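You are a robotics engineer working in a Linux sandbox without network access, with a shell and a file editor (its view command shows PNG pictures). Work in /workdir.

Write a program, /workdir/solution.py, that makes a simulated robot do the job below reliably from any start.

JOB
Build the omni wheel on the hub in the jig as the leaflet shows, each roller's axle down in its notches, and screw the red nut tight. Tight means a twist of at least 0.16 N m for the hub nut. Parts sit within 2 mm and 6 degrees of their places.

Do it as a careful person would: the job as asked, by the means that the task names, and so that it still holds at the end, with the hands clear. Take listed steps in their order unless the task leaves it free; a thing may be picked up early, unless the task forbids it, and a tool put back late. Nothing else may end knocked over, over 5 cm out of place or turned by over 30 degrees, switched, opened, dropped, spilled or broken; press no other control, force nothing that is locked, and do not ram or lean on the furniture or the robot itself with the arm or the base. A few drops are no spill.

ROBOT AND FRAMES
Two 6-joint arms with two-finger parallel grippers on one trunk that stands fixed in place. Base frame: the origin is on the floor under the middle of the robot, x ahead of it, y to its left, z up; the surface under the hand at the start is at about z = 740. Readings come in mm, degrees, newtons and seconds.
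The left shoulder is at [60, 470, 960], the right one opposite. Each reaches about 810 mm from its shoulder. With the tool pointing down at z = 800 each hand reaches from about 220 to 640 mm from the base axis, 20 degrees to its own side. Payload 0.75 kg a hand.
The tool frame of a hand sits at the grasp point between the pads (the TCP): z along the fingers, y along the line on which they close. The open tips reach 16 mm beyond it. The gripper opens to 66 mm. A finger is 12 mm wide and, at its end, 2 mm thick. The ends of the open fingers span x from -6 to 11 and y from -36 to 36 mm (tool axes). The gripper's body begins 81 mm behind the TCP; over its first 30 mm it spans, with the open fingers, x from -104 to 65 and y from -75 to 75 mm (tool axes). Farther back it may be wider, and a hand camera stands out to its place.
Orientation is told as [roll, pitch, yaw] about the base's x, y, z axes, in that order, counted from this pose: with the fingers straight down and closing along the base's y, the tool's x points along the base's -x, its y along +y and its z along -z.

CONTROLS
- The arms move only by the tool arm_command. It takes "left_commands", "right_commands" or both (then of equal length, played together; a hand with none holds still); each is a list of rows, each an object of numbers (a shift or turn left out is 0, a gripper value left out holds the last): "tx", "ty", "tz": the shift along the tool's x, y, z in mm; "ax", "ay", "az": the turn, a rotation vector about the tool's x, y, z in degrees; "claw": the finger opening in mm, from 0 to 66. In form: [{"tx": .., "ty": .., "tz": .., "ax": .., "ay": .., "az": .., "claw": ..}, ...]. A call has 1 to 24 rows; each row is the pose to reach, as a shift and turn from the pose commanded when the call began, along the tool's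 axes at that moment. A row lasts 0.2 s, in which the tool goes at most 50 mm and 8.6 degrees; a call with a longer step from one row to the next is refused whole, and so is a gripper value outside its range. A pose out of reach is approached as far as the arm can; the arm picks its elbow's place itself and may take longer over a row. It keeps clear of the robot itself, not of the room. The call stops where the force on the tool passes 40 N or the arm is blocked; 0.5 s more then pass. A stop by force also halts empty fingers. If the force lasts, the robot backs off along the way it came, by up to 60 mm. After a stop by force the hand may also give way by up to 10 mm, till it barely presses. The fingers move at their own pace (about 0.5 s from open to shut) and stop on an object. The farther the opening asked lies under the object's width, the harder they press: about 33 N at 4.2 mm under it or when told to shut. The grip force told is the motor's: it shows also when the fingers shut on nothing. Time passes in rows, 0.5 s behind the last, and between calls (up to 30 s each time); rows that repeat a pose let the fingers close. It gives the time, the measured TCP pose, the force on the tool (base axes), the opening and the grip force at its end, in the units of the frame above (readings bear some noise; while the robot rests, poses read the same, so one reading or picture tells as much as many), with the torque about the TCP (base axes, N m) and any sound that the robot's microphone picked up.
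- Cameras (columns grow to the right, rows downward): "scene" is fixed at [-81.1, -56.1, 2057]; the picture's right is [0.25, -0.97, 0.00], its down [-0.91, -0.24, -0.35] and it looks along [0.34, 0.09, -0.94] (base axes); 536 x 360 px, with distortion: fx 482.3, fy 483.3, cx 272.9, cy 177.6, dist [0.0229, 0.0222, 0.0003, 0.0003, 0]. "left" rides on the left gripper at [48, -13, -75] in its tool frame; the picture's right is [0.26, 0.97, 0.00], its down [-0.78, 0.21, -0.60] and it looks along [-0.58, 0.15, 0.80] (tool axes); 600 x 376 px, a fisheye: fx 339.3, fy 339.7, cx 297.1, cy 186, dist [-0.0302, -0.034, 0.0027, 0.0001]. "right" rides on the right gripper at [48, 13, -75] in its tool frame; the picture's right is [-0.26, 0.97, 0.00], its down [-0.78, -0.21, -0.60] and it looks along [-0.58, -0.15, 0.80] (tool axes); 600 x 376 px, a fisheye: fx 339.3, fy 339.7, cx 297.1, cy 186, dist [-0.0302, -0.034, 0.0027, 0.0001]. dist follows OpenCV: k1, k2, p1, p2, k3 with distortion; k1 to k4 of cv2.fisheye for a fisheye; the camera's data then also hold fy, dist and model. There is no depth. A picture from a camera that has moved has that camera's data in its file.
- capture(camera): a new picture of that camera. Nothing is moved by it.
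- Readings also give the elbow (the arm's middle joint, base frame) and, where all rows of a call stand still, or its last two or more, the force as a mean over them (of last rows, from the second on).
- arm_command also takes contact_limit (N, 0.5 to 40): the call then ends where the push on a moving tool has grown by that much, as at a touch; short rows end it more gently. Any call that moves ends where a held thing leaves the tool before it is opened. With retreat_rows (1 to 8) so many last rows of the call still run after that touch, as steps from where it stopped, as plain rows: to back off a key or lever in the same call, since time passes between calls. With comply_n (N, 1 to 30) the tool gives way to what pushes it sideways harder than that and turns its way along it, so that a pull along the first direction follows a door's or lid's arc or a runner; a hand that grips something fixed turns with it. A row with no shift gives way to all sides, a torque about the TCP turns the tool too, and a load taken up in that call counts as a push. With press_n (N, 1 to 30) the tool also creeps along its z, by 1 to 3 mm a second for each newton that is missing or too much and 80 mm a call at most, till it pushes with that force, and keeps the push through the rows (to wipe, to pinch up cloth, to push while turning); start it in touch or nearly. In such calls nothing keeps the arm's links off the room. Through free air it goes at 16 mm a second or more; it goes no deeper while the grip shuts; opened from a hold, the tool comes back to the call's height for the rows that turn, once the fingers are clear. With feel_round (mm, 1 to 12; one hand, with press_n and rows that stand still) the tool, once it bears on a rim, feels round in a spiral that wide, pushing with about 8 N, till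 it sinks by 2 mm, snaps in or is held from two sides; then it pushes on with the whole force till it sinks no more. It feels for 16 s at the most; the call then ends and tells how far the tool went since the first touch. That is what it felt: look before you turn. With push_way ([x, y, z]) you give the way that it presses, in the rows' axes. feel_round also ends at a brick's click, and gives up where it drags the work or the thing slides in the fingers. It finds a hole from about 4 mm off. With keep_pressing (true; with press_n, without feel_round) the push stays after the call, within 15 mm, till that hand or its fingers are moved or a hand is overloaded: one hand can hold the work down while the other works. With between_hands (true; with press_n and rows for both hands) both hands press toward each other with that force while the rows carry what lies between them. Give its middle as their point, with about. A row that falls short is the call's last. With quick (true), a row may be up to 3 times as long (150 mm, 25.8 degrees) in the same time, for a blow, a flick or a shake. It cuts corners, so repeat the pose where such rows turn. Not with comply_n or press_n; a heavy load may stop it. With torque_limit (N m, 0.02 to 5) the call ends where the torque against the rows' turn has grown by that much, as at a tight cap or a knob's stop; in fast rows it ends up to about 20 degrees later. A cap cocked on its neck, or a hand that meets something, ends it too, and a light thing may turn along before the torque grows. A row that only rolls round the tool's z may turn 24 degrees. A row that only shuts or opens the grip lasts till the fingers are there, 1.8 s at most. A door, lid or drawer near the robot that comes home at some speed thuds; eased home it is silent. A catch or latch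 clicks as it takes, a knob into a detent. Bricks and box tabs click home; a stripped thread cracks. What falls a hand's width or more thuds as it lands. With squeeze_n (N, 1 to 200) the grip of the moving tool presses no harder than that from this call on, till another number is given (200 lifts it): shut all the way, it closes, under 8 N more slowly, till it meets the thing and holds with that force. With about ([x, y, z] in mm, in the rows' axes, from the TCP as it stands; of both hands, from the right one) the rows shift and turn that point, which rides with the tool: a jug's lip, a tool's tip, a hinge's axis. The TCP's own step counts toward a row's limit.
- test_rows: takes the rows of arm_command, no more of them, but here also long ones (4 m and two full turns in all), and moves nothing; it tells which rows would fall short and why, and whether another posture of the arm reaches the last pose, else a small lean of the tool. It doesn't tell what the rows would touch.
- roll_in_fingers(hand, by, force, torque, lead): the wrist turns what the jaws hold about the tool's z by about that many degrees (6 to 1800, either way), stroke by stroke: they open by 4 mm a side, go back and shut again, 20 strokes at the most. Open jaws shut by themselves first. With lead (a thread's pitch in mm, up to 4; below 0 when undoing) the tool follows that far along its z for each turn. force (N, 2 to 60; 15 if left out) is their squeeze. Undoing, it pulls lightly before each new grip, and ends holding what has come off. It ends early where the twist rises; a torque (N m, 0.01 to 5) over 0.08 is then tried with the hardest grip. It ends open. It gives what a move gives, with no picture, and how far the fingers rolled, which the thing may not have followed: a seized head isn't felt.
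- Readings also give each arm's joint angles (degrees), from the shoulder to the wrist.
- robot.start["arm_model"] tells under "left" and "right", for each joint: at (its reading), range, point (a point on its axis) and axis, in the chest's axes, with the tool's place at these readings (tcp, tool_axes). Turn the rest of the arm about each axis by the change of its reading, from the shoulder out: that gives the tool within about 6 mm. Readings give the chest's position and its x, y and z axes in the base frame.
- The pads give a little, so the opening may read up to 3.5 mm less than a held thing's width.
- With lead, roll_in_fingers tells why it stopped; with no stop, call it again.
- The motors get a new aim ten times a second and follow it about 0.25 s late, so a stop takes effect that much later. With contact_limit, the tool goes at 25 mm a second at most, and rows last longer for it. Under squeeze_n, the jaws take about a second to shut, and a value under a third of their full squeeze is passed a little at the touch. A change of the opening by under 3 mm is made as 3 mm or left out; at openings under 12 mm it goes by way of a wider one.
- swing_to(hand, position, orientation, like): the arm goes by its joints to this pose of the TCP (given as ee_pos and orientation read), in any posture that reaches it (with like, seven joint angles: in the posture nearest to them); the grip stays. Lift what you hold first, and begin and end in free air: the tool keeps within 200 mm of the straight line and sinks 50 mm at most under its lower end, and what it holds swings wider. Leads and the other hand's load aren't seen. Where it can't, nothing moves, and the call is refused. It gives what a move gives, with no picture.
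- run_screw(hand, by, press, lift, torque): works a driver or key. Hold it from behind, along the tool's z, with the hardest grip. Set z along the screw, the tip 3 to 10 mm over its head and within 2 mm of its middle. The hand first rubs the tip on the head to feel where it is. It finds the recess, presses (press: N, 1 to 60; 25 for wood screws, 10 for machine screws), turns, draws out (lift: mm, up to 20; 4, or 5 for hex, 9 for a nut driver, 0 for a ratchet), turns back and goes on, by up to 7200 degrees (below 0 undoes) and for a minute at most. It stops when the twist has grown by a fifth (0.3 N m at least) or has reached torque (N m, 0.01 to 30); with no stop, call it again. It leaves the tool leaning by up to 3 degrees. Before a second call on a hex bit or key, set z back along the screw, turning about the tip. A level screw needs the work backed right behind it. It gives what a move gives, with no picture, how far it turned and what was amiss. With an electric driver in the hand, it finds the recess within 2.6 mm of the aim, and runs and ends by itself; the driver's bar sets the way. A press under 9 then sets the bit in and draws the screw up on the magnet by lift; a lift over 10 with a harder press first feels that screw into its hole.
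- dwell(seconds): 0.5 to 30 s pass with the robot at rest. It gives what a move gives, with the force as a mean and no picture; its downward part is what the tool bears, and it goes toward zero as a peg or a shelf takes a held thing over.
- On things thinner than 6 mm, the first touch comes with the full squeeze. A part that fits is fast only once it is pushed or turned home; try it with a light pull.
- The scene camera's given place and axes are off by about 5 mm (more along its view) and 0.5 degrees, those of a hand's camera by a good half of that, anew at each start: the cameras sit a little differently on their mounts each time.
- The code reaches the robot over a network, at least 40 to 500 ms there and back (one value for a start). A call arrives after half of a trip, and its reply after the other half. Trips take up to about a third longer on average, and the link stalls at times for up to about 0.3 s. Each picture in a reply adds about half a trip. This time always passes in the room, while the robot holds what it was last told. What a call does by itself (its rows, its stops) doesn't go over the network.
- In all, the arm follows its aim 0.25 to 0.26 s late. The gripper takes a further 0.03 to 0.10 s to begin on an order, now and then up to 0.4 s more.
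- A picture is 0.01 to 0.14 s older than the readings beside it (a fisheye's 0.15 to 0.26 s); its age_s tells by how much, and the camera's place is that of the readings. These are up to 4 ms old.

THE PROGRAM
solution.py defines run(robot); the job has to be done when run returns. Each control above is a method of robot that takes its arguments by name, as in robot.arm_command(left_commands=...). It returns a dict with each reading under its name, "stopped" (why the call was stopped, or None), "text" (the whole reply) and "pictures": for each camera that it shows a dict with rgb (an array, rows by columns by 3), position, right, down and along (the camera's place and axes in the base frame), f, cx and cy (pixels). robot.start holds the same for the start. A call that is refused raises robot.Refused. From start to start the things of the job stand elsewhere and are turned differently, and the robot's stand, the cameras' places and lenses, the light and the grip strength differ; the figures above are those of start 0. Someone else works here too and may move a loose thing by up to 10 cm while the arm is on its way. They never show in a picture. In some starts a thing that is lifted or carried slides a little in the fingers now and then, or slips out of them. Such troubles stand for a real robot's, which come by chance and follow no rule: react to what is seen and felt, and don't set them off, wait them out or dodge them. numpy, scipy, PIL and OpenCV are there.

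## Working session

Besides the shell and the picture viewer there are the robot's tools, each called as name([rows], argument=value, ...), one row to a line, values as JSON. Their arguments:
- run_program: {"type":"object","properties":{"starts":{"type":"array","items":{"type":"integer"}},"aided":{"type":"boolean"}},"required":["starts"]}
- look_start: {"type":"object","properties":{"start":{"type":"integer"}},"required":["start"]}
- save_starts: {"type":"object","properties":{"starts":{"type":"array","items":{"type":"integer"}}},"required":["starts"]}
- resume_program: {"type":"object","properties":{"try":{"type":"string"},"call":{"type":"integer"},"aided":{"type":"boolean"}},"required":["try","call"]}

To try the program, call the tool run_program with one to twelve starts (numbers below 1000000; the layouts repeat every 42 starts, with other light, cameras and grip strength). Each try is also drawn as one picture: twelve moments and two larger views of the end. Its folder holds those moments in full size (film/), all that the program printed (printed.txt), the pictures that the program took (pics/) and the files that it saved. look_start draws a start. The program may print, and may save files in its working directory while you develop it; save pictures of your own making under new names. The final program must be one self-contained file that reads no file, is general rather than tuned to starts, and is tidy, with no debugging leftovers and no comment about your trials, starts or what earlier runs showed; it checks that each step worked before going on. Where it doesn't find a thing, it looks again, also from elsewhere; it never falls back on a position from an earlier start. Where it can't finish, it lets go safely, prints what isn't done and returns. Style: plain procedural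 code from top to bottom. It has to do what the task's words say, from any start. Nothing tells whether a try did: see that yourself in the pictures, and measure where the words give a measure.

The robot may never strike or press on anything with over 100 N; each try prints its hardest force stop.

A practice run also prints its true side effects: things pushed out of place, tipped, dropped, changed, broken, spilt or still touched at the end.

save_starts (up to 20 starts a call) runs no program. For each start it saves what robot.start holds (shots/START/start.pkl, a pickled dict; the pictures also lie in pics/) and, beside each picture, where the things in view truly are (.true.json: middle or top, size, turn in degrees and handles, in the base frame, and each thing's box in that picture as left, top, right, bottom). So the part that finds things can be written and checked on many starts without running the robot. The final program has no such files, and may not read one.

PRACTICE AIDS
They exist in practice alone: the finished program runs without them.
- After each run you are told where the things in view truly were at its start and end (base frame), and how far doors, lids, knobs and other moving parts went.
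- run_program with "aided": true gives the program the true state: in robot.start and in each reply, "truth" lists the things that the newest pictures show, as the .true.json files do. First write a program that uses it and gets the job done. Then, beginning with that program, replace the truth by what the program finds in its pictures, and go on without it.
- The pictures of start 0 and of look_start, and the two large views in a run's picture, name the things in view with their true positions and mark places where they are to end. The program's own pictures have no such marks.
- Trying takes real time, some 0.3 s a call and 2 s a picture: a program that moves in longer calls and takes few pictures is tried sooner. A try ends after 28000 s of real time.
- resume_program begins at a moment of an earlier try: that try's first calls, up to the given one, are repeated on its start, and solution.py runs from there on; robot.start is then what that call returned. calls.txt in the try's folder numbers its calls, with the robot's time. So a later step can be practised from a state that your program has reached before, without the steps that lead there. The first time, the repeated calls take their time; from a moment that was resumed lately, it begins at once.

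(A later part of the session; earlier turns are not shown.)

```bash
cd /workdir && cat src/e_motion.py src/f_plan.py
```

```text
# ------------------------------------------------------------------ moving the arms
# Each arm has three poses: its aim (what the motors are told), its reading, and its true pose,
# which is the reading corrected by what the hand's camera last saw of the hub or the wheel.

UPPER_ARM, FOREARM, HAND_LENGTH = 305.94, 300.0, 199.7
FOLDED = (-25, 120, 0, 85, 0)  # the joints of a parked arm, from the shoulder on
FINGERS_DOWN = np.diag([-1.0, 1.0, -1.0])
TRUNK = [prism(oblong(300, 700) - (112, 0), TABLE, 838)]  # the slab that carries the arms, with a margin


def tool_at(hand, joints):
    """The tool's pose for waist, shoulder, elbow, and the wrist's roll, pitch and roll."""
    waist, shoulder, elbow, roll, pitch, twist = np.moveaxis(np.asarray(joints, float), -1, 0)
    return (shift(SHOULDERS[hand]) @ spin("z", waist) @ spin("y", shoulder) @ shift(UP * UPPER_ARM) @ spin("y", elbow)
            @ shift(UP * FOREARM) @ spin("z", roll) @ spin("y", pitch) @ spin("z", twist) @ shift(UP * HAND_LENGTH))


def joints_for(hand, tool, straightest=0.0):
    """The joints that give the tool's pose; out of reach, the elbow stays at its straightest."""
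    x, y, z = np.moveaxis(tool[..., :3, 3] - HAND_LENGTH * tool[..., :3, 2] - SHOULDERS[hand], -1, 0)
    bend = (x * x + y * y + z * z - UPPER_ARM ** 2 - FOREARM ** 2) / (2 * UPPER_ARM * FOREARM)
    elbow = np.arccos(np.clip(bend, -1, np.cos(np.radians(straightest))))
    shoulder = np.arctan2(np.hypot(x, y), z) - np.arctan2(FOREARM * np.sin(elbow), UPPER_ARM + FOREARM * np.cos(elbow))
    waist, shoulder, elbow = np.degrees([np.arctan2(y, x), shoulder, elbow])
    wrist = spin("y", -shoulder - elbow) @ spin("z", -waist) @ tool
    angles = np.degrees([np.arctan2(wrist[..., 1, 2], wrist[..., 0, 2]), np.arccos(wrist[..., 2, 2].clip(-1, 1)),
                         np.arctan2(wrist[..., 2, 1], -wrist[..., 2, 0])])
    return np.stack([waist, shoulder, elbow, *angles], -1)


def as_true(hand, reading):
    arm = job.arms[hand]
    return pose(arm.turn @ reading[..., :3, :3], reading[..., :3, 3] + arm.offset)


def as_read(hand, true):
    arm = job.arms[hand]
    return pose(arm.turn.T @ true[..., :3, :3], true[..., :3, 3] - arm.offset)


def tool_now(hand):
    return as_true(hand, job.arms[hand].reading)


def note_readings(reply):
    for hand, arm in job.arms.items():
        angles = Rotation.from_euler("xyz", reply[hand + "_orientation"], degrees=True)
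        arm.reading = pose(angles.as_matrix() @ FINGERS_DOWN, reply[hand + "_ee_pos"])
        arm.opening, arm.force = reply[hand + "_gripper_width"], np.array(reply[hand + "_force"])
    return reply


def with_sag(hand, joints, rising):
    """The aim at which the soft arm comes to these joints; its shoulder lags most while it rises."""
    reach = norm((tool_at(hand, joints)[:3, 3] - SHOULDERS[hand])[:2])
    shoulder = 0.15 + 0.0035 * reach if rising else 0.0006 * reach
    return tool_at(hand, joints - np.array([0, shoulder, 0.5, 0, 0, 0]))


def swing(hand, aim):
    """Moves by the joints in free air; this also fixes the aim that later rows count from."""
    angles = Rotation.from_matrix(aim[:3, :3] @ FINGERS_DOWN).as_euler("xyz", degrees=True)
    note_readings(job.robot.swing_to(hand=hand, position=aim[:3, 3].tolist(), orientation=angles.tolist()))
    job.arms[hand].aim = aim


def stay(hand):
    """Sets the aim to where the arm is, which lets go of any push; close to the trunk, the hand backs off first."""
    arm = job.arms[hand]
    try:
        swing(hand, with_sag(hand, joints_for(hand, arm.reading, 12), False))
    except job.robot.Refused:
        note_readings(job.robot.arm_command(**{hand + "_commands": [{"tz": -20}, {"tz": -45}]}))
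        swing(hand, with_sag(hand, joints_for(hand, arm.reading, 12), False))


def send(hand, aims, claw=None, **options):
    """Plays the aims as rows and tells whether they ran to their end."""
    arm = job.arms[hand]
    path, last = [], arm.aim
    for aim in aims:
        step, turn = aim[:3, 3] - last[:3, 3], turn_between(last, aim)
        count = max(1, int(np.ceil(max(norm(step) / 45, norm(turn) / 7))))
        path += [shift(step * share) @ turned(last, turn * share) for share in np.arange(1, count + 1) / count]
        last = aim
    for first in range(0, len(path), 24):
        rows = []
        for aim in path[first:first + 24]:
            change = inv(arm.aim) @ aim
            values = np.r_[change[:3, 3], Rotation.from_matrix(change[:3, :3]).as_rotvec(degrees=True)]
            rows.append(dict(zip(("tx", "ty", "tz", "ax", "ay", "az"), values.tolist())))
            if claw is not None:
                rows[-1]["claw"] = float(claw)
        reply = note_readings(job.robot.arm_command(**{hand + "_commands": rows}, **options))
        arm.aim, arm.stopped = aim, reply["stopped"] or ""
        if reply["stopped"] or "out of reach" in reply["text"]:
            stay(hand)
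            return False
    return True


def follow(hand, path, claw=None, **options):
    """Takes the tool through true poses, allowing for the arm's sag."""
    joints = joints_for(hand, np.array([job.arms[hand].reading, *as_read(hand, np.array(path))]), 13)
    rising = np.diff(joints[:, 1]) < -0.05
    job.arms[hand].sway = 0
    return send(hand, [with_sag(hand, *step) for step in zip(joints[1:], rising)], claw, **options)


def move_straight(hand, step, claw=None):
    """A straight move that begins gently, for leaving a tight place."""
    shares = np.linspace(0, 1, 3 + int(norm(step) / 8))[1:] ** 1.5
    return follow(hand, shift(shares[:, None] * step) @ tool_now(hand), claw)


def nudge(hand, step):
    """Shifts the aim by a small step without turning it; a sideways reversal first takes up the waist's friction."""
    arm = job.arms[hand]
    sideways = np.cross(UP, arm.reading[:3, 3] - SHOULDERS[hand])
    sway = step @ unit(sideways)
    if abs(sway) > 0.25:
        step = step + (np.sign(sway) - arm.sway) * 0.0017 * sideways
        arm.sway = np.sign(sway)
    return send(hand, [shift(step) @ arm.aim])


def obstacles(hand, but=None, give=0.0):
    """The solids of the trunk and of all on the table; loose rollers, which can be pushed aside, count as smaller by give."""
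    solids = job.fixtures + solids_at(shift(job.arms[hand].offset), TRUNK)
    for thing in job.things:
        if thing is not but and all(thing is not arm.held for arm in job.arms.values()):
            shrink = (0, 0, 0, give * (thing.model is ROLLER and not thing.fitted))
            bodies = solids_at(thing.pose, thing.model.solids if thing.measured else [thing.model.bulk])
            solids += [(planes + shrink, corners) for planes, corners in bodies]
    return solids


def travel(hand, goal, claw=None):
    """Goes to a true pose over whatever is in the way, no higher than needed, and arrives from above."""
    arm = job.arms[hand]
    start = tool_now(hand)
    ends = joints_for(hand, np.array([arm.reading, as_read(hand, goal)]), 13)
    count = 4 * int(np.ceil(max(abs(ends[1] - ends[0]) / (3.2, 4, 7, 6.5, 6.5, 6.5)) + 1e-3))
    path = as_true(hand, tool_at(hand, np.linspace(*ends, count + 1)))
    path[:, 2, 3] = np.linspace(start[2, 3], goal[2, 3], count + 1)

    points = np.vstack([gripper_points(opening) for opening in {arm.opening, claw or arm.opening}])
    if arm.held:
        points = np.vstack([points, placed(arm.in_hand, arm.held.model.shell)])
    lifts = np.arange(0, 200, 10)
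    gaps = clearance((shift(lifts[:, None, None] * UP) @ path).reshape(-1, 4, 4), points, obstacles(hand), 18).reshape(len(lifts), -1)
    run = np.r_[0, np.cumsum(norm(np.diff(placed(path, points[::10]), axis=0), axis=2).max(1))]
    wanted = np.minimum(np.minimum(gaps[0, 0] + 0.4 * run, gaps[0, -1] + 0.4 * (run[-1] - run)), 17) - 0.5
    needed = lifts[(gaps < wanted).sum(0).clip(None, len(lifts) - 1)]
    needed = (needed - 0.7 * (abs(run - run[:, None]) - 25).clip(0)).max(1)

    route = shift(needed[:, None] * UP) @ path
    route = [*route[0 if needed[0] > 3 else 4:-1:4], shift(UP * max(needed[-1], 9)) @ goal, shift(UP * 4) @ goal, goal, goal]
    arm.parked = False
    return follow(hand, route, claw)


def park_pose(hand, eye):
    """The pose, up and aside, in which the arm hides the least of the table from the eye."""
    def shadow(waist):
        tool = tool_at(hand, (waist, *FOLDED))
        elbow = placed(shift(SHOULDERS[hand]) @ spin("z", waist) @ spin("y", FOLDED[0]), UP * UPPER_ARM)
        balls = traced([np.array([SHOULDERS[hand], elbow, tool[:3, 3] + UP * HAND_LENGTH, tool[:3, 3]])], 50)[0] - eye
        return (sights @ balls.T > np.sqrt((norm(balls, axis=1) ** 2 - 80 ** 2).clip(0))).any(1).sum()

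    sights = unit(level(grid(np.arange(200, 700, 20), spread(450, 20)), TABLE) - eye)
    return tool_at(hand, (min(np.sign(SHOULDERS[hand][1]) * np.array([45, 70, 90]), key=shadow), *FOLDED))


def swing_aside(hand):
    """Parks the hand from its starting pose, in several swings, as a single one may stray too far from the straight line."""
    ends = joints_for(hand, np.array([job.arms[hand].reading, job.arms[hand].berth]))
    for joints in np.linspace(*ends, 4)[1:]:
        swing(hand, tool_at(hand, joints))


def park(hand):
    """Takes the hand up and aside, out of the other's way and out of the scene camera's view."""
    if not job.arms[hand].parked:
        travel(hand, as_true(hand, job.arms[hand].berth))
        job.arms[hand].parked = True


def use(hand):
    park("left" if hand == "right" else "right")


def lead_point(hand):
    """Where the origin of the hand's load is; with no load, the point between the finger tips."""
    arm = job.arms[hand]
    return placed(tool_now(hand), arm.in_hand[:3, 3] if arm.held else TIPS)


def glide(hand, goal, way, until, stride=3.5, steer=0.6, push=6):
    """Steps the lead point along the way toward its goal, until it is that far short of it.

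    Each step corrects the drift across the way, toward and away from the shoulder only gently, as
    the elbow jumps when it reverses. A point that is held up is pushed with some newtons and then
    relieved. The result is how far short it ended.
    """
    arm = job.arms[hand]
    outward = unit((goal - SHOULDERS[hand]) * (1, 1, 0))
    lag, free = 0.0, np.clip(arm.force[2], 3, 6)
    for _ in range(30):
        here = lead_point(hand)
        short = (goal - here) @ way
        if short < until + 0.8 or lag > 3 + push or lag > 3 and arm.force[2] > free + push:
            break
        step = min(stride, short - until)
        across = steer * (goal - here - short * way)
        across -= (across @ outward - np.clip(across @ outward, -0.3 * step, 0.3 * step)) * outward
        if not nudge(hand, step * way + across):
            lag = 0.0
            break
        lag = max(0.0, lag + step + (here - lead_point(hand)) @ way)
    if lag > 6 or lag > 3 and arm.force[2] > free + 3:
        nudge(hand, -lag * way)
    return float((goal - lead_point(hand)) @ way)


def set_claw(hand, opening, **options):
    send(hand, [job.arms[hand].aim], opening, **options)


# ------------------------------------------------------------------ choosing grasps

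SPARES = np.array([18.0, 12.0, 6.0])  # how much wider than a part the fingers may open,
SPARE_COSTS = np.array([0.0, 0.7, 3.0])  # and what each choice costs
STROKE_STEP = 6  # degrees between the poses of a stroke that turns the nut


def posture_costs(hand, tools):
    """How awkward each true pose is for the arm; infinite where it cannot take it."""
    _, shoulder, elbow, roll, pitch, twist = joints_for(hand, as_read(hand, tools)).T
    lean = np.degrees(np.arccos(-tools[:, 2, 2].clip(-1, 1)))
    wrist_ahead = tools[:, 0, 3] - HAND_LENGTH * tools[:, 0, 2]
    costs = ((lean / 20) ** 2 + ((45 - elbow).clip(0) / 9) ** 2 + ((35 - pitch).clip(0) / 8) ** 2 + (twist / 170) ** 2
             + ((abs(twist) - 150).clip(0) / 8) ** 2 + ((270 - wrist_ahead).clip(0) / 25) ** 2 + (shoulder - 78).clip(0) ** 2)
    possible = (elbow > 16) & (shoulder < 80.5) & (pitch > 11) & (pitch < 120) & (abs(roll) < 110) & (abs(twist) < 172)
    return np.where(possible & (lean < 60), costs, np.inf)


def solids_around(hand, thing, frame):
    """What the fingers have to keep clear of while they hold the thing at frame; for a plate, all of it but its boss."""
    own = solids_at(frame, thing.model.solids[:-1]) if thing.model in (NOTCHED, STAR) else []
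    return obstacles(hand, thing, thing.give) + own


def grasp_options(hand, thing, frame, grasps):
    """For each grasp of the thing at frame: its cost, the best of the equivalent tool poses, and how wide to open.

    Tool poses like one that has already failed there cost more.
    """
    solids = solids_around(hand, thing, frame)
    tools = frame @ thing.model.twins @ grasps["pose"][:, None]
    posture = posture_costs(hand, tools.reshape(-1, 4, 4)).reshape(tools.shape[:2])
    for failed in job.letdowns:
        if norm((failed - frame)[:2, 3]) < 24:
            posture += 4 * (norm((tools - failed)[..., :3, :3], axis=(2, 3)) < 0.4)
    gaps = np.zeros(posture.shape + (len(SPARES),))
    for width in np.unique(grasps["width"]):
        which = (posture < posture.min(1, keepdims=True) + 12) & (grasps["width"] == width)[:, None]
        gaps[which] = clearance(tools[which], gripper_points(width), solids, 4)[:, None]
        which &= gaps[..., 0] > 0.3
        for index, spare in enumerate(SPARES):
            gaps[which, index] = clearance(tools[which], gripper_points(width + spare), solids, 4).clip(None, gaps[which, index])
    costs = posture[..., None] + np.where(gaps > 0.3, 0.4 * (4 - gaps) ** 2, np.inf) + SPARE_COSTS
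    twin, spare = np.divmod(costs.reshape(len(grasps), -1).argmin(1), len(SPARES))
    each = np.arange(len(grasps))
    return SimpleNamespace(grasps=grasps, costs=costs[each, twin, spare] + grasps["risk"], tools=tools[each, twin],
                           openings=grasps["width"] + SPARES[spare])


def place_options(hand, thing, frame, grasps):
    """The options for letting go of the thing just over frame."""
    options = grasp_options(hand, thing, shift(UP * 3) @ frame, grasps)
    options.tools = shift(UP * -3) @ options.tools
    return options


def easiest_picks(hand, thing):
    """The options for taking the thing by the easiest of all its grasps, the rough ones too."""
    grasps = np.concatenate([thing.model.grasps, *thing.model.rough_grasps])
    costs = grasp_options(hand, thing, thing.pose, grasps).costs
    return grasp_options(hand, thing, thing.pose, grasps[np.argsort(costs)[:np.clip((costs < costs.min() + 4).sum(), 1, 24)]])


def make_plan(cost, hand, picks, places, seat):
    index = (picks.costs + places.costs).argmin()
    return SimpleNamespace(cost=cost + picks.costs[index] + places.costs[index], hand=hand, seat=seat,
                           grasp=picks.grasps["pose"][index], width=picks.grasps["width"][index],
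                           opening=picks.openings[index], pick=picks.tools[index], place=places.tools[index])


def free_spots(thing):
    """Poses on the bare table, between the two arms, at which the thing could be put down."""
    model, room = thing.model, job.room
    for other in job.things:
        if other is not thing:
            room = np.minimum(room, norm(MAP - other.pose[:2, 3], axis=2) - other.model.radius)
    scores = (room > model.radius + 8) * (1 + np.minimum(room - model.radius, 30) / 30 - norm(MAP - (330, 0), axis=2) / 500)
    return [shift((*spot, TABLE + model.lift)) @ spin("z", yaw) for spot in peaks_of(scores, 0.05, 50, 5) for yaw in model.yaws[::4]]


def plan_relay(thing, seats):
    """The best way to put the thing down at a place from which a hand can take it on to one of the seats."""
    best, picks = SimpleNamespace(cost=np.inf), {hand: easiest_picks(hand, thing) for hand in HANDS}
    for frame in free_spots(thing):
        onward = {hand: grasp_options(hand, thing, frame, thing.model.grasps).costs for hand in HANDS}
        rest = min((onward[hand] + seat.options[hand].costs).min() - seat.urgency for seat in seats for hand in HANDS)
        for hand in HANDS:
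            if rest + picks[hand].costs.min() < best.cost:
                plan = make_plan(rest, hand, picks[hand], place_options(hand, thing, frame, picks[hand].grasps), None)
                plan.spot = frame
                best = min(best, plan, key=lambda option: option.cost)
    return best


def plan_move(thing, seats):
    """The best way to bring the thing to one of the seats; if no hand can well do it in one go, its first leg.

    A plan without a seat puts the thing down on the table.
    """
    picks = {hand: grasp_options(hand, thing, thing.pose, thing.model.grasps) for hand in HANDS}
    direct = min((make_plan(0.7 * job.arms[hand].parked - seat.urgency, hand, picks[hand], seat.options[hand], seat)
                  for seat in seats for hand in HANDS), key=lambda plan: plan.cost)
    if direct.cost < 9 + 10 * thing.moves:
        return direct
    relay = plan_relay(thing, seats)
    return relay if relay.cost + 4 + 10 * thing.moves < direct.cost else direct


def stroke_options(hand, seat, grasps):
    """For each grasp of the nut at the seat, the cost and the tool poses of its best clockwise stroke.

    A good stroke begins in an easy posture and runs on for long.
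    """
    tools = seat @ spin("z", -np.arange(0, 720, STROKE_STEP)) @ grasps["pose"][:, None]
    posture = posture_costs(hand, tools.reshape(-1, 4, 4))
    posture[clearance(tools.reshape(-1, 4, 4), gripper_points(50), job.fixtures, 15) < 12] = np.inf
    posture = posture.reshape(tools.shape[:2])
    ahead = np.zeros(posture.shape, int)
    for index in range(ahead.shape[1] - 2, -1, -1):
        ahead[:, index] = (ahead[:, index + 1] + 1) * (posture[:, index + 1] < 7.5)
    costs = np.where(ahead > 4, 0.6 * posture + 400 / (STROKE_STEP * ahead + 1), np.inf)
    strokes = [poses[first:first + count[first] + 1] for poses, count, first in zip(tools, ahead, costs.argmin(1))]
    return SimpleNamespace(costs=costs.min(1), tools=strokes)


def make_seat(thing, frame, care=1):
    """A place on the wheel with each hand's options for it, their costs times care; the harder it is, the more urgent."""
    if thing.model is NUT:
        options = {hand: stroke_options(hand, frame, NUT.grasps) for hand in HANDS}
    else:
        options = {hand: place_options(hand, thing, frame, thing.model.grasps) for hand in HANDS}
    for option in options.values():
        option.costs *= care
    least = min(option.costs.min() for option in options.values())
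    return SimpleNamespace(pose=frame, options=options, urgency=1.2 * least if np.isfinite(least) else 0.0)


def viewpoint(hand, place, distance):
    """An easy tool pose from which the hand's camera sees the place, this far beyond the finger tips."""
    leans = spin("z", np.arange(0, 360, 15))[:, None] @ spin("y", np.arange(0, 55, 5)) @ spin("z", -np.arange(0, 360, 15))[:, None]
    tools = (shift(place) @ leans.reshape(-1, 1, 4, 4) @ spin("z", np.arange(0, 360, 30)) @ TIPS_DOWN
             @ shift((0.2 * distance - 5, 0, -distance))).reshape(-1, 4, 4)
    costs = posture_costs(hand, tools) + (tools[:, 2, 0] + 0.2) * 2
    best = np.argsort(costs)[:150]
    costs = costs[best] + (25 - clearance(tools[best], gripper_points(50), obstacles(hand), 25))
    return costs.min(), tools[best[costs.argmin()]]
```

```bash
cd /workdir && cat src/i_nut.py src/z_dev.py mk.py ed.py; cat extra.py
```

```text
# ------------------------------------------------------------------ the nut

PITCH = 1.5
TWIST = 0.24  # N m at which the nut counts as tight, with a good margin


def turn_nut(hand, stroke):
    """Turns the nut along the stroke with the hardest grip; tells whether the twist stopped it."""
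    set_claw(hand, 0, squeeze_n=200)
    drops = 1 + PITCH * STROKE_STEP * np.arange(len(stroke)) / 360
    follow(hand, (shift(-drops[:, None] * UP) @ stroke)[1:], torque_limit=TWIST)
    return "torque" in job.arms[hand].stopped


def release_nut(hand):
    set_claw(hand, 50)
    job.arms[hand].held = None
    move_straight(hand, 20 * UP)


def sight_nut(hand, nut, seat):
    """Measures how high the nut stands on the stud; tells whether it is there."""
    view = look(hand)
    if not sight_wheel(hand, view, 12):
        return False
    seen = search(view, NUT, [nut.pose], grid([0], [0], spread(6, 1)), [], (0.3, 0.3, 5, 1, 1, 0.01), tries=1, blur=1.2)
    if seen.share > 0.5 and norm((seen.pose - seat)[:2, 3]) < 1.5:
        nut.pose = shift(UP * (seen.pose - seat)[2, 3]) @ seat
        return True
    return False


def lower_nut(hand, seat, stud_top):
    """Lowers the nut over the stud, centring it under a light push; tells whether it seems to be on."""
    glide(hand, seat[:3, 3], -UP, stud_top - 8, stride=1.5, steer=0.4, push=2)
    for play in (0.6, 0.8, 1.1, 1.5):
        watch_load(hand)
        error = lead_point(hand) - seat[:3, 3]
        if not holding(hand) or norm(error[:2]) < play and error[2] < stud_top - 1.5:
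            return holding(hand)
        nudge(hand, error * (-1, -1, 0) - UP)
    return False


def start_nut(nut, plan):
    """Sets the nut on the stud and gives it a first turn, in which it strays unless it is on; tells whether it is."""
    hand, seat = plan.hand, plan.seat.pose
    arm = job.arms[hand]
    stud_top = job.hub.pose[2, 3] + STUD_TOP - seat[2, 3]
    arm.turn, arm.offset = arm.at_wheel
    for _ in range(4):
        options = stroke_options(hand, shift(UP * (stud_top - 3.5)) @ seat, present_grasp(hand))
        if not (holding(hand) and np.isfinite(options.costs[0])):
            return False
        stroke = options.tools[0]
        if hover(hand, stroke[0] @ arm.in_hand, 16) and line_up(hand, seat, stud_top + 2, (0.8, 0.8)):
            if lower_nut(hand, seat, stud_top):
                turn_nut(hand, stroke)
                if not (watch_load(hand, 16) and norm((nut.pose - seat)[:2, 3]) > 2.5):
                    nut.pose = shift(UP * (stud_top - 4.5)) @ seat
                    release_nut(hand)
                    return True
            move_straight(hand, 18 * UP)
    return False


def screw_nut(nut, seat):
    """Screws the nut down on its seat until the twist stops two strokes in a row; tells whether it stayed on the stud.

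    Near the seat the strokes are short, so that fingers that slip on the tight nut stay on it.
    """
    stops, strokes_at_seat = [], 0
    for _ in range(60):
        options = {hand: stroke_options(hand, nut.pose, NUT.grasps) for hand in HANDS}
        hand = min(HANDS, key=lambda hand: options[hand].costs.min() + job.arms[hand].parked)
        arm, stroke = job.arms[hand], inv(nut.pose) @ options[hand].tools[options[hand].costs.argmin()]
        use(hand)
        arm.turn, arm.offset = arm.at_wheel
        for height in (18, 35, None):
            if not height:
                return False
            travel(hand, shift(UP * height) @ nut.pose @ stroke[0], 50)
            if sight_nut(hand, nut, seat):
                break
        gap = max((nut.pose - seat)[2, 3], 0)
        if gap < 1 and (stops[-2:] == [True] * 2 or strokes_at_seat > 9 and any(stops[-5:])):
            return True
        if stops[-5:] == [True] * 5 or strokes_at_seat > 14:
            break
        stroke = nut.pose @ stroke[:int((90 + 240 * gap / PITCH * (True not in stops[-3:])) / STROKE_STEP)]
        if abs(glide(hand, placed(stroke[0], TIPS), -UP, 0.5, stride=4)) < 3:
            stops.append(turn_nut(hand, stroke))
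            strokes_at_seat += gap < 1
        release_nut(hand)
    raise Trouble("the nut would not screw down tight")


# ---- development wrapper
import pickle,sys,time,traceback,types,os,base64
np.set_printoptions(suppress=True,linewidth=200,precision=1)
MODELS={m.name:m for m in (HUB,NOTCHED,STAR,NUT,ROLLER)}
D=SimpleNamespace(n=0,t=0,fits=[],depth=0,pic=None,moves=[],out=open('log.txt','w'),truth={})
def P(*a):
    print('%4d %5.0f '%(D.n,D.t)+' '*D.depth+' '.join(str(x) for x in a),file=D.out,flush=True)
class Rob:
    def __init__(s,r): s.r=r;s.start=r.start;s.Refused=r.Refused
    def __getattr__(s,k):
        def f(**kw):
            D.n+=1
            r=getattr(s.r,k)(**kw);D.t=r.get('time_s',D.t)
            if k=='capture':
                D.pic=(D.n,kw['camera']);D.truth[D.n]=r.get('truth')
            else:
                h=kw.get('hand') or ('left' if 'left_commands' in kw else 'right')
                D.moves.append((D.n,k,kw,{a:b for a,b in r.items() if a not in('pictures','truth')}))
                odd=[l for l in r['text'].split('\n') if not l.startswith(('left','right','time_s','chest','stop')) and l.strip()]
                if r['stopped'] or any(w in r['text'] for w in('out of reach','thud','click','crack','sound')): P('!!',k,r['stopped'],str(odd)[:400])
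            return r
        return f
def short(x):
    if isinstance(x,np.ndarray) and x.shape==(4,4): return '<%s y%.1f t%.1f>'%(x[:3,3],np.degrees(np.arctan2(x[1,0],x[0,0])),np.degrees(np.arccos(min(1,abs(x[2,2])))))
    if isinstance(x,SimpleNamespace):
        if hasattr(x,'model'): return x.model.name+(str(x.pose[:3,3].round()) if x.pose is not None else '')
        if hasattr(x,'cost'): return ('plan(%s %.1f w%d %s)'%(x.hand,x.cost,x.width,x.seat and short(x.seat.pose)) if hasattr(x,'hand') else 'noplan')
        return getattr(x,'name','.')
    if isinstance(x,(list,tuple)): return '['+' '.join(short(y) for y in x[:2])+']' if len(x)<3 else '[%d]'%len(x)
    if isinstance(x,float): return '%.1f'%x
    return getattr(x,'__name__',None) or (str(x) if np.size(x)<4 else '..')
def wrap(name,pre=True):
    f=globals()[name]
    def g(*a,**k):
        if pre: P(name,*map(short,a))
        D.depth+=1
        try: r=f(*a,**k)
        finally: D.depth-=1
        if not pre: P(name,*map(short,a),'->',short(r))
        elif r is not None: P('->',short(r))
        return r
    globals()[name]=g
_search=search
def search(view,model,guesses,shifts,blockers,doubt,**k):
    r=_search(view,model,guesses,shifts,blockers,doubt,**k)
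    if D.pic[1]!='scene':
        g=min(guesses,key=lambda g:norm(turn_between(g,r.pose)));e=inv(g)@r.pose
        P('fit',model.name,'#%d'%D.pic[0],r.count,'%.2f'%r.share,'d',r.pose[:3,3]-g[:3,3],'own',e[:3,3],'rot',turn_between(np.eye(4),e))
        D.fits.append(dict(pic=D.pic,lens={a:b for a,b in view.lens.items() if a!='rgb'},camera=view.camera,vb=view.blockers,blockers=[(p.astype(np.float32),c[:0]) for p,c in blockers],model=model.name,guess=g,pose=r.pose,share=r.share,count=r.count,doubt=doubt))
    return r
_nudge=nudge
def nudge(hand,step):
    a=tool_now(hand);r=_nudge(hand,step);b=tool_now(hand)
    P('nudge',step,'got',(b-a)[:3,3],'F',job.arms[hand].force[2],'off',(inv(D.seat)@b@job.arms[hand].in_hand)[:3,3] if getattr(D,'seat',None) is not None and job.arms[hand].held else '');return r
_travel=travel
def travel(hand,goal,*a,**k):
    r=_travel(hand,goal,*a,**k);b=tool_now(hand)
    P('travel',hand,short(goal),'err',(b-goal)[:3,3],turn_between(goal,b),'j',joints_for(hand,job.arms[hand].reading).round(),r);return r
for n in WRAP_PRE: wrap(n)
for n in WRAP_POST: wrap(n,False)
class Pk(pickle.Pickler):
    def persistent_id(s,o):
        if o is job.robot: return 'robot'
        for k,m in MODELS.items():
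            if o is m: return k
class Un(pickle.Unpickler):
    def persistent_load(s,k): return MODELS.get(k)
def checkpoint(k):
    with open('ck%d.pkl'%k,'wb') as f: Pk(f).dump((D.n,vars(job)))
    P('=== checkpoint',k);print('ck',k,'call',D.n,'t',round(D.t))
def restore(robot,data):
    import io,zlib
    D.n,v=Un(io.BytesIO(zlib.decompress(base64.b64decode(data)))).load();vars(job).update(v);job.robot=robot
def dev_run(robot,body):
    try: body(Rob(robot))
    except Exception: P(traceback.format_exc());print(traceback.format_exc()[-700:])
    finally: pickle.dump((D.fits,D.moves,D.truth),open('log.pkl','wb'))
# python3 mk.py first last [checkpoint file]  -> development solution.py
import glob,sys,base64,zlib,os
src=''.join(open(f).read() for f in sorted(glob.glob('src/[a-y]_*.py')))
first,last=int(sys.argv[1]),int(sys.argv[2])
ck=base64.b64encode(zlib.compress(open(sys.argv[3],'rb').read())).decode() if len(sys.argv)>3 else ''
pre=[n for n in 'calibrate locate take put_down hover seat_roller rehearse seat_plate survey sweep_table let_go screw_nut start_nut examine inspect_rollers plate_is_down press_plate fetch_from_behind_hub line_up seek_on_wheel search_wheel'.split() if 'def %s('%n in src]
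post=[n for n in 'plan_move glide set_claw check_roller move_straight turn_nut sight_nut lower_nut'.split() if 'def %s('%n in src]
src+='WRAP_PRE=%r\nWRAP_POST=%r\n'%(pre,post)+open('src/z_dev.py').read()
src+=open('extra.py').read() if os.path.exists('extra.py') else ''
src+='''
def body(robot):
    steps=[lambda:prepare(robot),mount_notched_plate]+[mount_roller]*8+[lambda:(mount_rollers(),mount_star_plate()),lambda:mount_nut(),clear_hands]
    if %r: restore(robot,%r)
    for k in range(%d,%d):
        steps[k]();checkpoint(k+1)
    if 'after' in globals(): after()
def run(robot): dev_run(robot,body)
'''%(bool(ck),ck,first,last)
open('solution.py','w').write(src)
def sub(f,old,new,count=1):
    f='/workdir/src/'+[x for x in __import__('os').listdir('/workdir/src') if x.startswith(f+'_')][0];s=open(f).read()
    assert old in s,(f,old);open(f,'w').write(s.replace(old,new) if count==0 else s.replace(old,new,count))
def fn(f,name,new):
    import re
    f='/workdir/src/'+[x for x in __import__('os').listdir('/workdir/src') if x.startswith(f+'_')][0];s=open(f).read()
    a=s.index('def %s('%name);m=re.search(r'\n\n\n(?=\S)|\n\n\n?\Z',s[a:]);b=a+m.start()
    open(f,'w').write(s[:a]+new.strip('\n')+s[b:] if new.strip() else s[:a]+s[a+m.end():])
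_sr=seat_roller
def seat_roller(roller,plan):
    D.seat=plan.seat.pose
    try: return _sr(roller,plan)
    finally: D.seat=None
_lg=let_go
def let_go(hand,*a):
    arm=job.arms[hand]
    if getattr(D,'seat',None) is not None:
        v=look(hand);sight_wheel(hand,v,4);e=inv(D.seat)@arm.held.pose
        P('RELEASE',e[:3,3],'axle',np.degrees(e[[0,2],1]),'inhand',arm.in_hand[:3,3])
    return _lg(hand,*a)
```

```bash
cd /workdir && ls runs | tail -15 && grep -n "checkpoint 10" -A70 runs/047_start1026/log.txt | cut -c1-190 | grep -v "nudge" | head -90
```

```text
046_start219
046_start51
046_start93
047_start1017
047_start1019
047_start1020
047_start1021
047_start1022
047_start1023
047_start1024
047_start1025
047_start1026
047_start1027
047_start135
047_start51
919: 562   682 === checkpoint 10
920- 562   682 inspect_rollers
921- 563   685  travel left <[378.4  43.1 871. ] y120.0 t5.0> err [-0.9 -2.1 -0.5] [-0.3  0.1  0.1] j [-53.  51.  56.   2.  71.  15.] True
922- 564   685  fit notched plate #564 463 0.86 d [-0.6  1.4 -0.3] own [-0.6  1.4 -0.3] rot [ 1.  -0.   0.1]
923- 565   688  travel left <[348.2  70.  848.2] y120.0 t5.0> err [2.3 0.1 0.3] [-0.2 -0.2  0.1] j [-54.  45.  71.   3.  62.  13.] True
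924- 566   688   fit notched plate #566 485 0.85 d [-1.  -0.3  0.6] own [-1.  -0.3  0.6] rot [-0.1  0.3 -0.5]
925- 566   688  check_roller left . roller[352.  64. 783.] <[351.9  63.6 783.3] y134.7 t0.0> -> True
926- 567   690  travel left <[333.4  34.7 848.2] y120.0 t5.0> err [-3.7  1.5 -2.2] [ 0.6  0.2 -0.3] j [-58.  49.  64.   3.  66.  10.] True
927- 568   690   fit notched plate #568 413 0.85 d [ 1.5 -0.4  0.1] own [ 1.5 -0.4  0.1] rot [-0.2 -0.4  0.2]
928- 568   690  check_roller left . roller[337.  28. 783.] <[337.1  28.3 783.3] y179.7 t0.0> -> True
929- 568   690 -> True
930- 568   690 locate star plate
931- 568   690  examine star plate[ 436. -230.  740.] 80
932- 570   699   travel left <[ 170.4  582.9 1011.9] y-126.5 t4.8> err [-0.6  0.3  3.8] [ 0.4 -0.1 -0.2] j [ 45. -25. 120.   0.  85.   0.] True
933- 572   706   travel right <[ 422.2 -238.   834.3] y-150.0 t5.0> err [-1.2 -2.4 -1.9] [-0.1  0.2 -0.1] j [31. 34. 92.  5. 49. -4.] True
934- 573   706   fit star plate #573 529 0.95 d [-0.6  0.8 -2.8] own [-0.2  1.  -2.8] rot [-0.7 -1.  -1.6]
935- 573   706  -> True
936- 573   706 -> star plate[ 435. -229.  740.]
937- 573   706 plan_move star plate[ 435. -229.  740.] [.] -> plan(right 0.9 w34 <[387.1  28.  786.4] y-0.3 t0.0>)
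938- 573   706 rehearse plan(right 0.9 w34 <[387.1  28.  786.4] y-0.3 t0.0>)
939- 574   711  travel right <[382.4  22.6 871.1] y-130.3 t10.0> err [-3.  -1.  -4.5] [-0.5  0.5 -0. ] j [56. 58. 43.  2. 68.  4.] True
940- 575   711  fit notched plate #575 391 0.84 d [-4.2 -1.6 -2.3] own [-4.2 -1.6 -2.3] rot [-0.3  0.5 -1.4]
941- 576   713  travel right <[386.1  26.9 838.6] y-130.3 t10.0> err [-0.5 -0.7 -0.2] [-0.1  0.2  0. ] j [56. 61. 43.  2. 65.  5.] True
942- 577   713  fit notched plate #577 407 0.84 d [ 0.1  0.2 -0.1] own [ 0.1  0.2 -0.1] rot [ 0.   0.1 -0.1]
943- 577   713 -> True
944- 577   713 take star plate[ 435. -229.  740.] plan(right 0.9 w34 <[387.1  28.  786.4] y-0.3 t0.0>)
945- 578   717  travel right <[ 432.5 -234.4  799.4] y-106.4 t10.2> err [1.4 1.2 1.3] [ 0.1 -0.3  0.2] j [ 29.  39.  93.  15.  41. -56.] True
946- 579   717  fit star plate #579 449 0.91 d [ 5.  -0.3  0.3] own [ 4.5 -2.3  0.2] rot [-0.6 -1.   1.1]
947- 580   719  travel right <[ 436.9 -233.6  793.5] y-105.1 t10.6> err [-0.9 -0.8 -0.2] [-0.2  0.3  0.3] j [ 29.  40.  93.  14.  40. -57.] True
948- 581   719  fit star plate #581 433 0.90 d [-0.5 -0.  -0. ] own [-0.4  0.2  0. ] rot [-0.  0. -0.]
953- 585   723  glide right [ 439.6 -229.5  748.4] [ 0.1  0.2 -1. ] 8 -> 8.2
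957- 588   726  glide right [ 439.6 -229.5  748.4] [ 0.1  0.2 -1. ] 0.3 -> 0.5
958- 589   727  set_claw right 0 -> None
959- 590   729  move_straight right [ 0.  0. 25.] -> True
960- 591   729  fit star plate #591 355 0.84 d [-0.2 -0.8 -0.2] own [-0.5 -0.6 -0.2] rot [-0.1  0.2  0. ]
961- 591   729 -> True
962- 591   729 seat_plate star plate[ 439. -231.  763.] plan(right 0.9 w34 <[387.1  28.  786.4] y-0.3 t0.0>)
963- 592   733  !! arm_command stopped in row 13 (right hand): the held thing left the tool; the commanded pose is now the measured one []
964- 593   734  travel right <[389.5  30.9 852. ] y-130.3 t10.0> err [-2.2  0.5 -5.2] [0.  0.1 0.1] j [57. 62. 39.  2. 68.  6.] False
965- 593   734 -> False
966- 593   734 locate star plate
967- 593   734  examine star plate[385.  29. 740.] 80
968- 594   736   travel right <[372.7   7.6 832.5] y-120.0 t10.0> err [-0.5  1.   0.8] [-0.1 -0.1  0.2] j [56. 56. 53.  5. 59. -7.] True
969- 595   736   fit star plate #595 5 0.29 d [25.6 37.3 13.8] own [38.9 23.  13.8] rot [ 0.3 -0.7  1. ]
970- 595   736  -> False
971- 595   736  search_wheel star plate
972- 596   739   travel right <[408.3   4.  862.7] y-120.0 t15.0> err [ 2.2 -0.5 -1.6] [-0.1 -0.3 -0.3] j [ 52.  54.  51.   6.  58. -10.] True
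973- 597   739   seek_on_wheel right . star plate[422.  28. 782.]
974- 597   739    fit notched plate #597 170 0.36 d [ 1.7 -1.   6.4] own [ 1.7 -1.   6.4] rot [ 0.3 -0.5  0.1]
975- 597   739   -> False
976- 598   741   travel right <[356.   34.6 862.7] y-120.0 t15.0> err [0.6 1.3 0.7] [ 0.3 -0.1  0.2] j [59. 53. 53.  4. 57. -4.] True
977- 599   741   seek_on_wheel right . star plate[370.  58. 782.]
978- 599   741    fit notched plate #599 269 0.40 d [-0.3 -1.4 18.3] own [-0.3 -1.4 18.3] rot [-0.7  0.5 -0.7]
979- 599   741   -> False
980- 600   743   travel right <[362.9 -13.5 866.3] y-120.0 t5.0> err [0.6 0.6 1.6] [ 0.2 -0.1 -0.2] j [55. 52. 53.  4. 68. -6.] True
981- 601   743   seek_on_wheel right . star plate[369.  -2. 782.]
982- 601   743    fit notched plate #601 232 0.35 d [-0.9 -0.3  5.4] own [-0.9 -0.3  5.4] rot [0.4 0.1 0.3]
983- 601   743   -> False
984- 601   743  survey
985- 603   752   travel right <[ 180.3 -595.8 1006.8] y134.3 t3.5> err [ 0.6 -0.1  0.7] [ 0.1 -0.2  0.1] j [-45. -25. 120.   0.  85.  -0.] True
986- 604   752  survey
987- 605   752  search_wheel star plate
988- 607   764   travel left <[410.7  34.4 866.3] y150.0 t5.0> err [-5.8 -0.4 -3.6] [ 0.6  0.5 -0.4] j [-52.  57.  45.   5.  76. -14.] True
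989- 608   764   seek_on_wheel left . star plate[422.  28. 782.]
```

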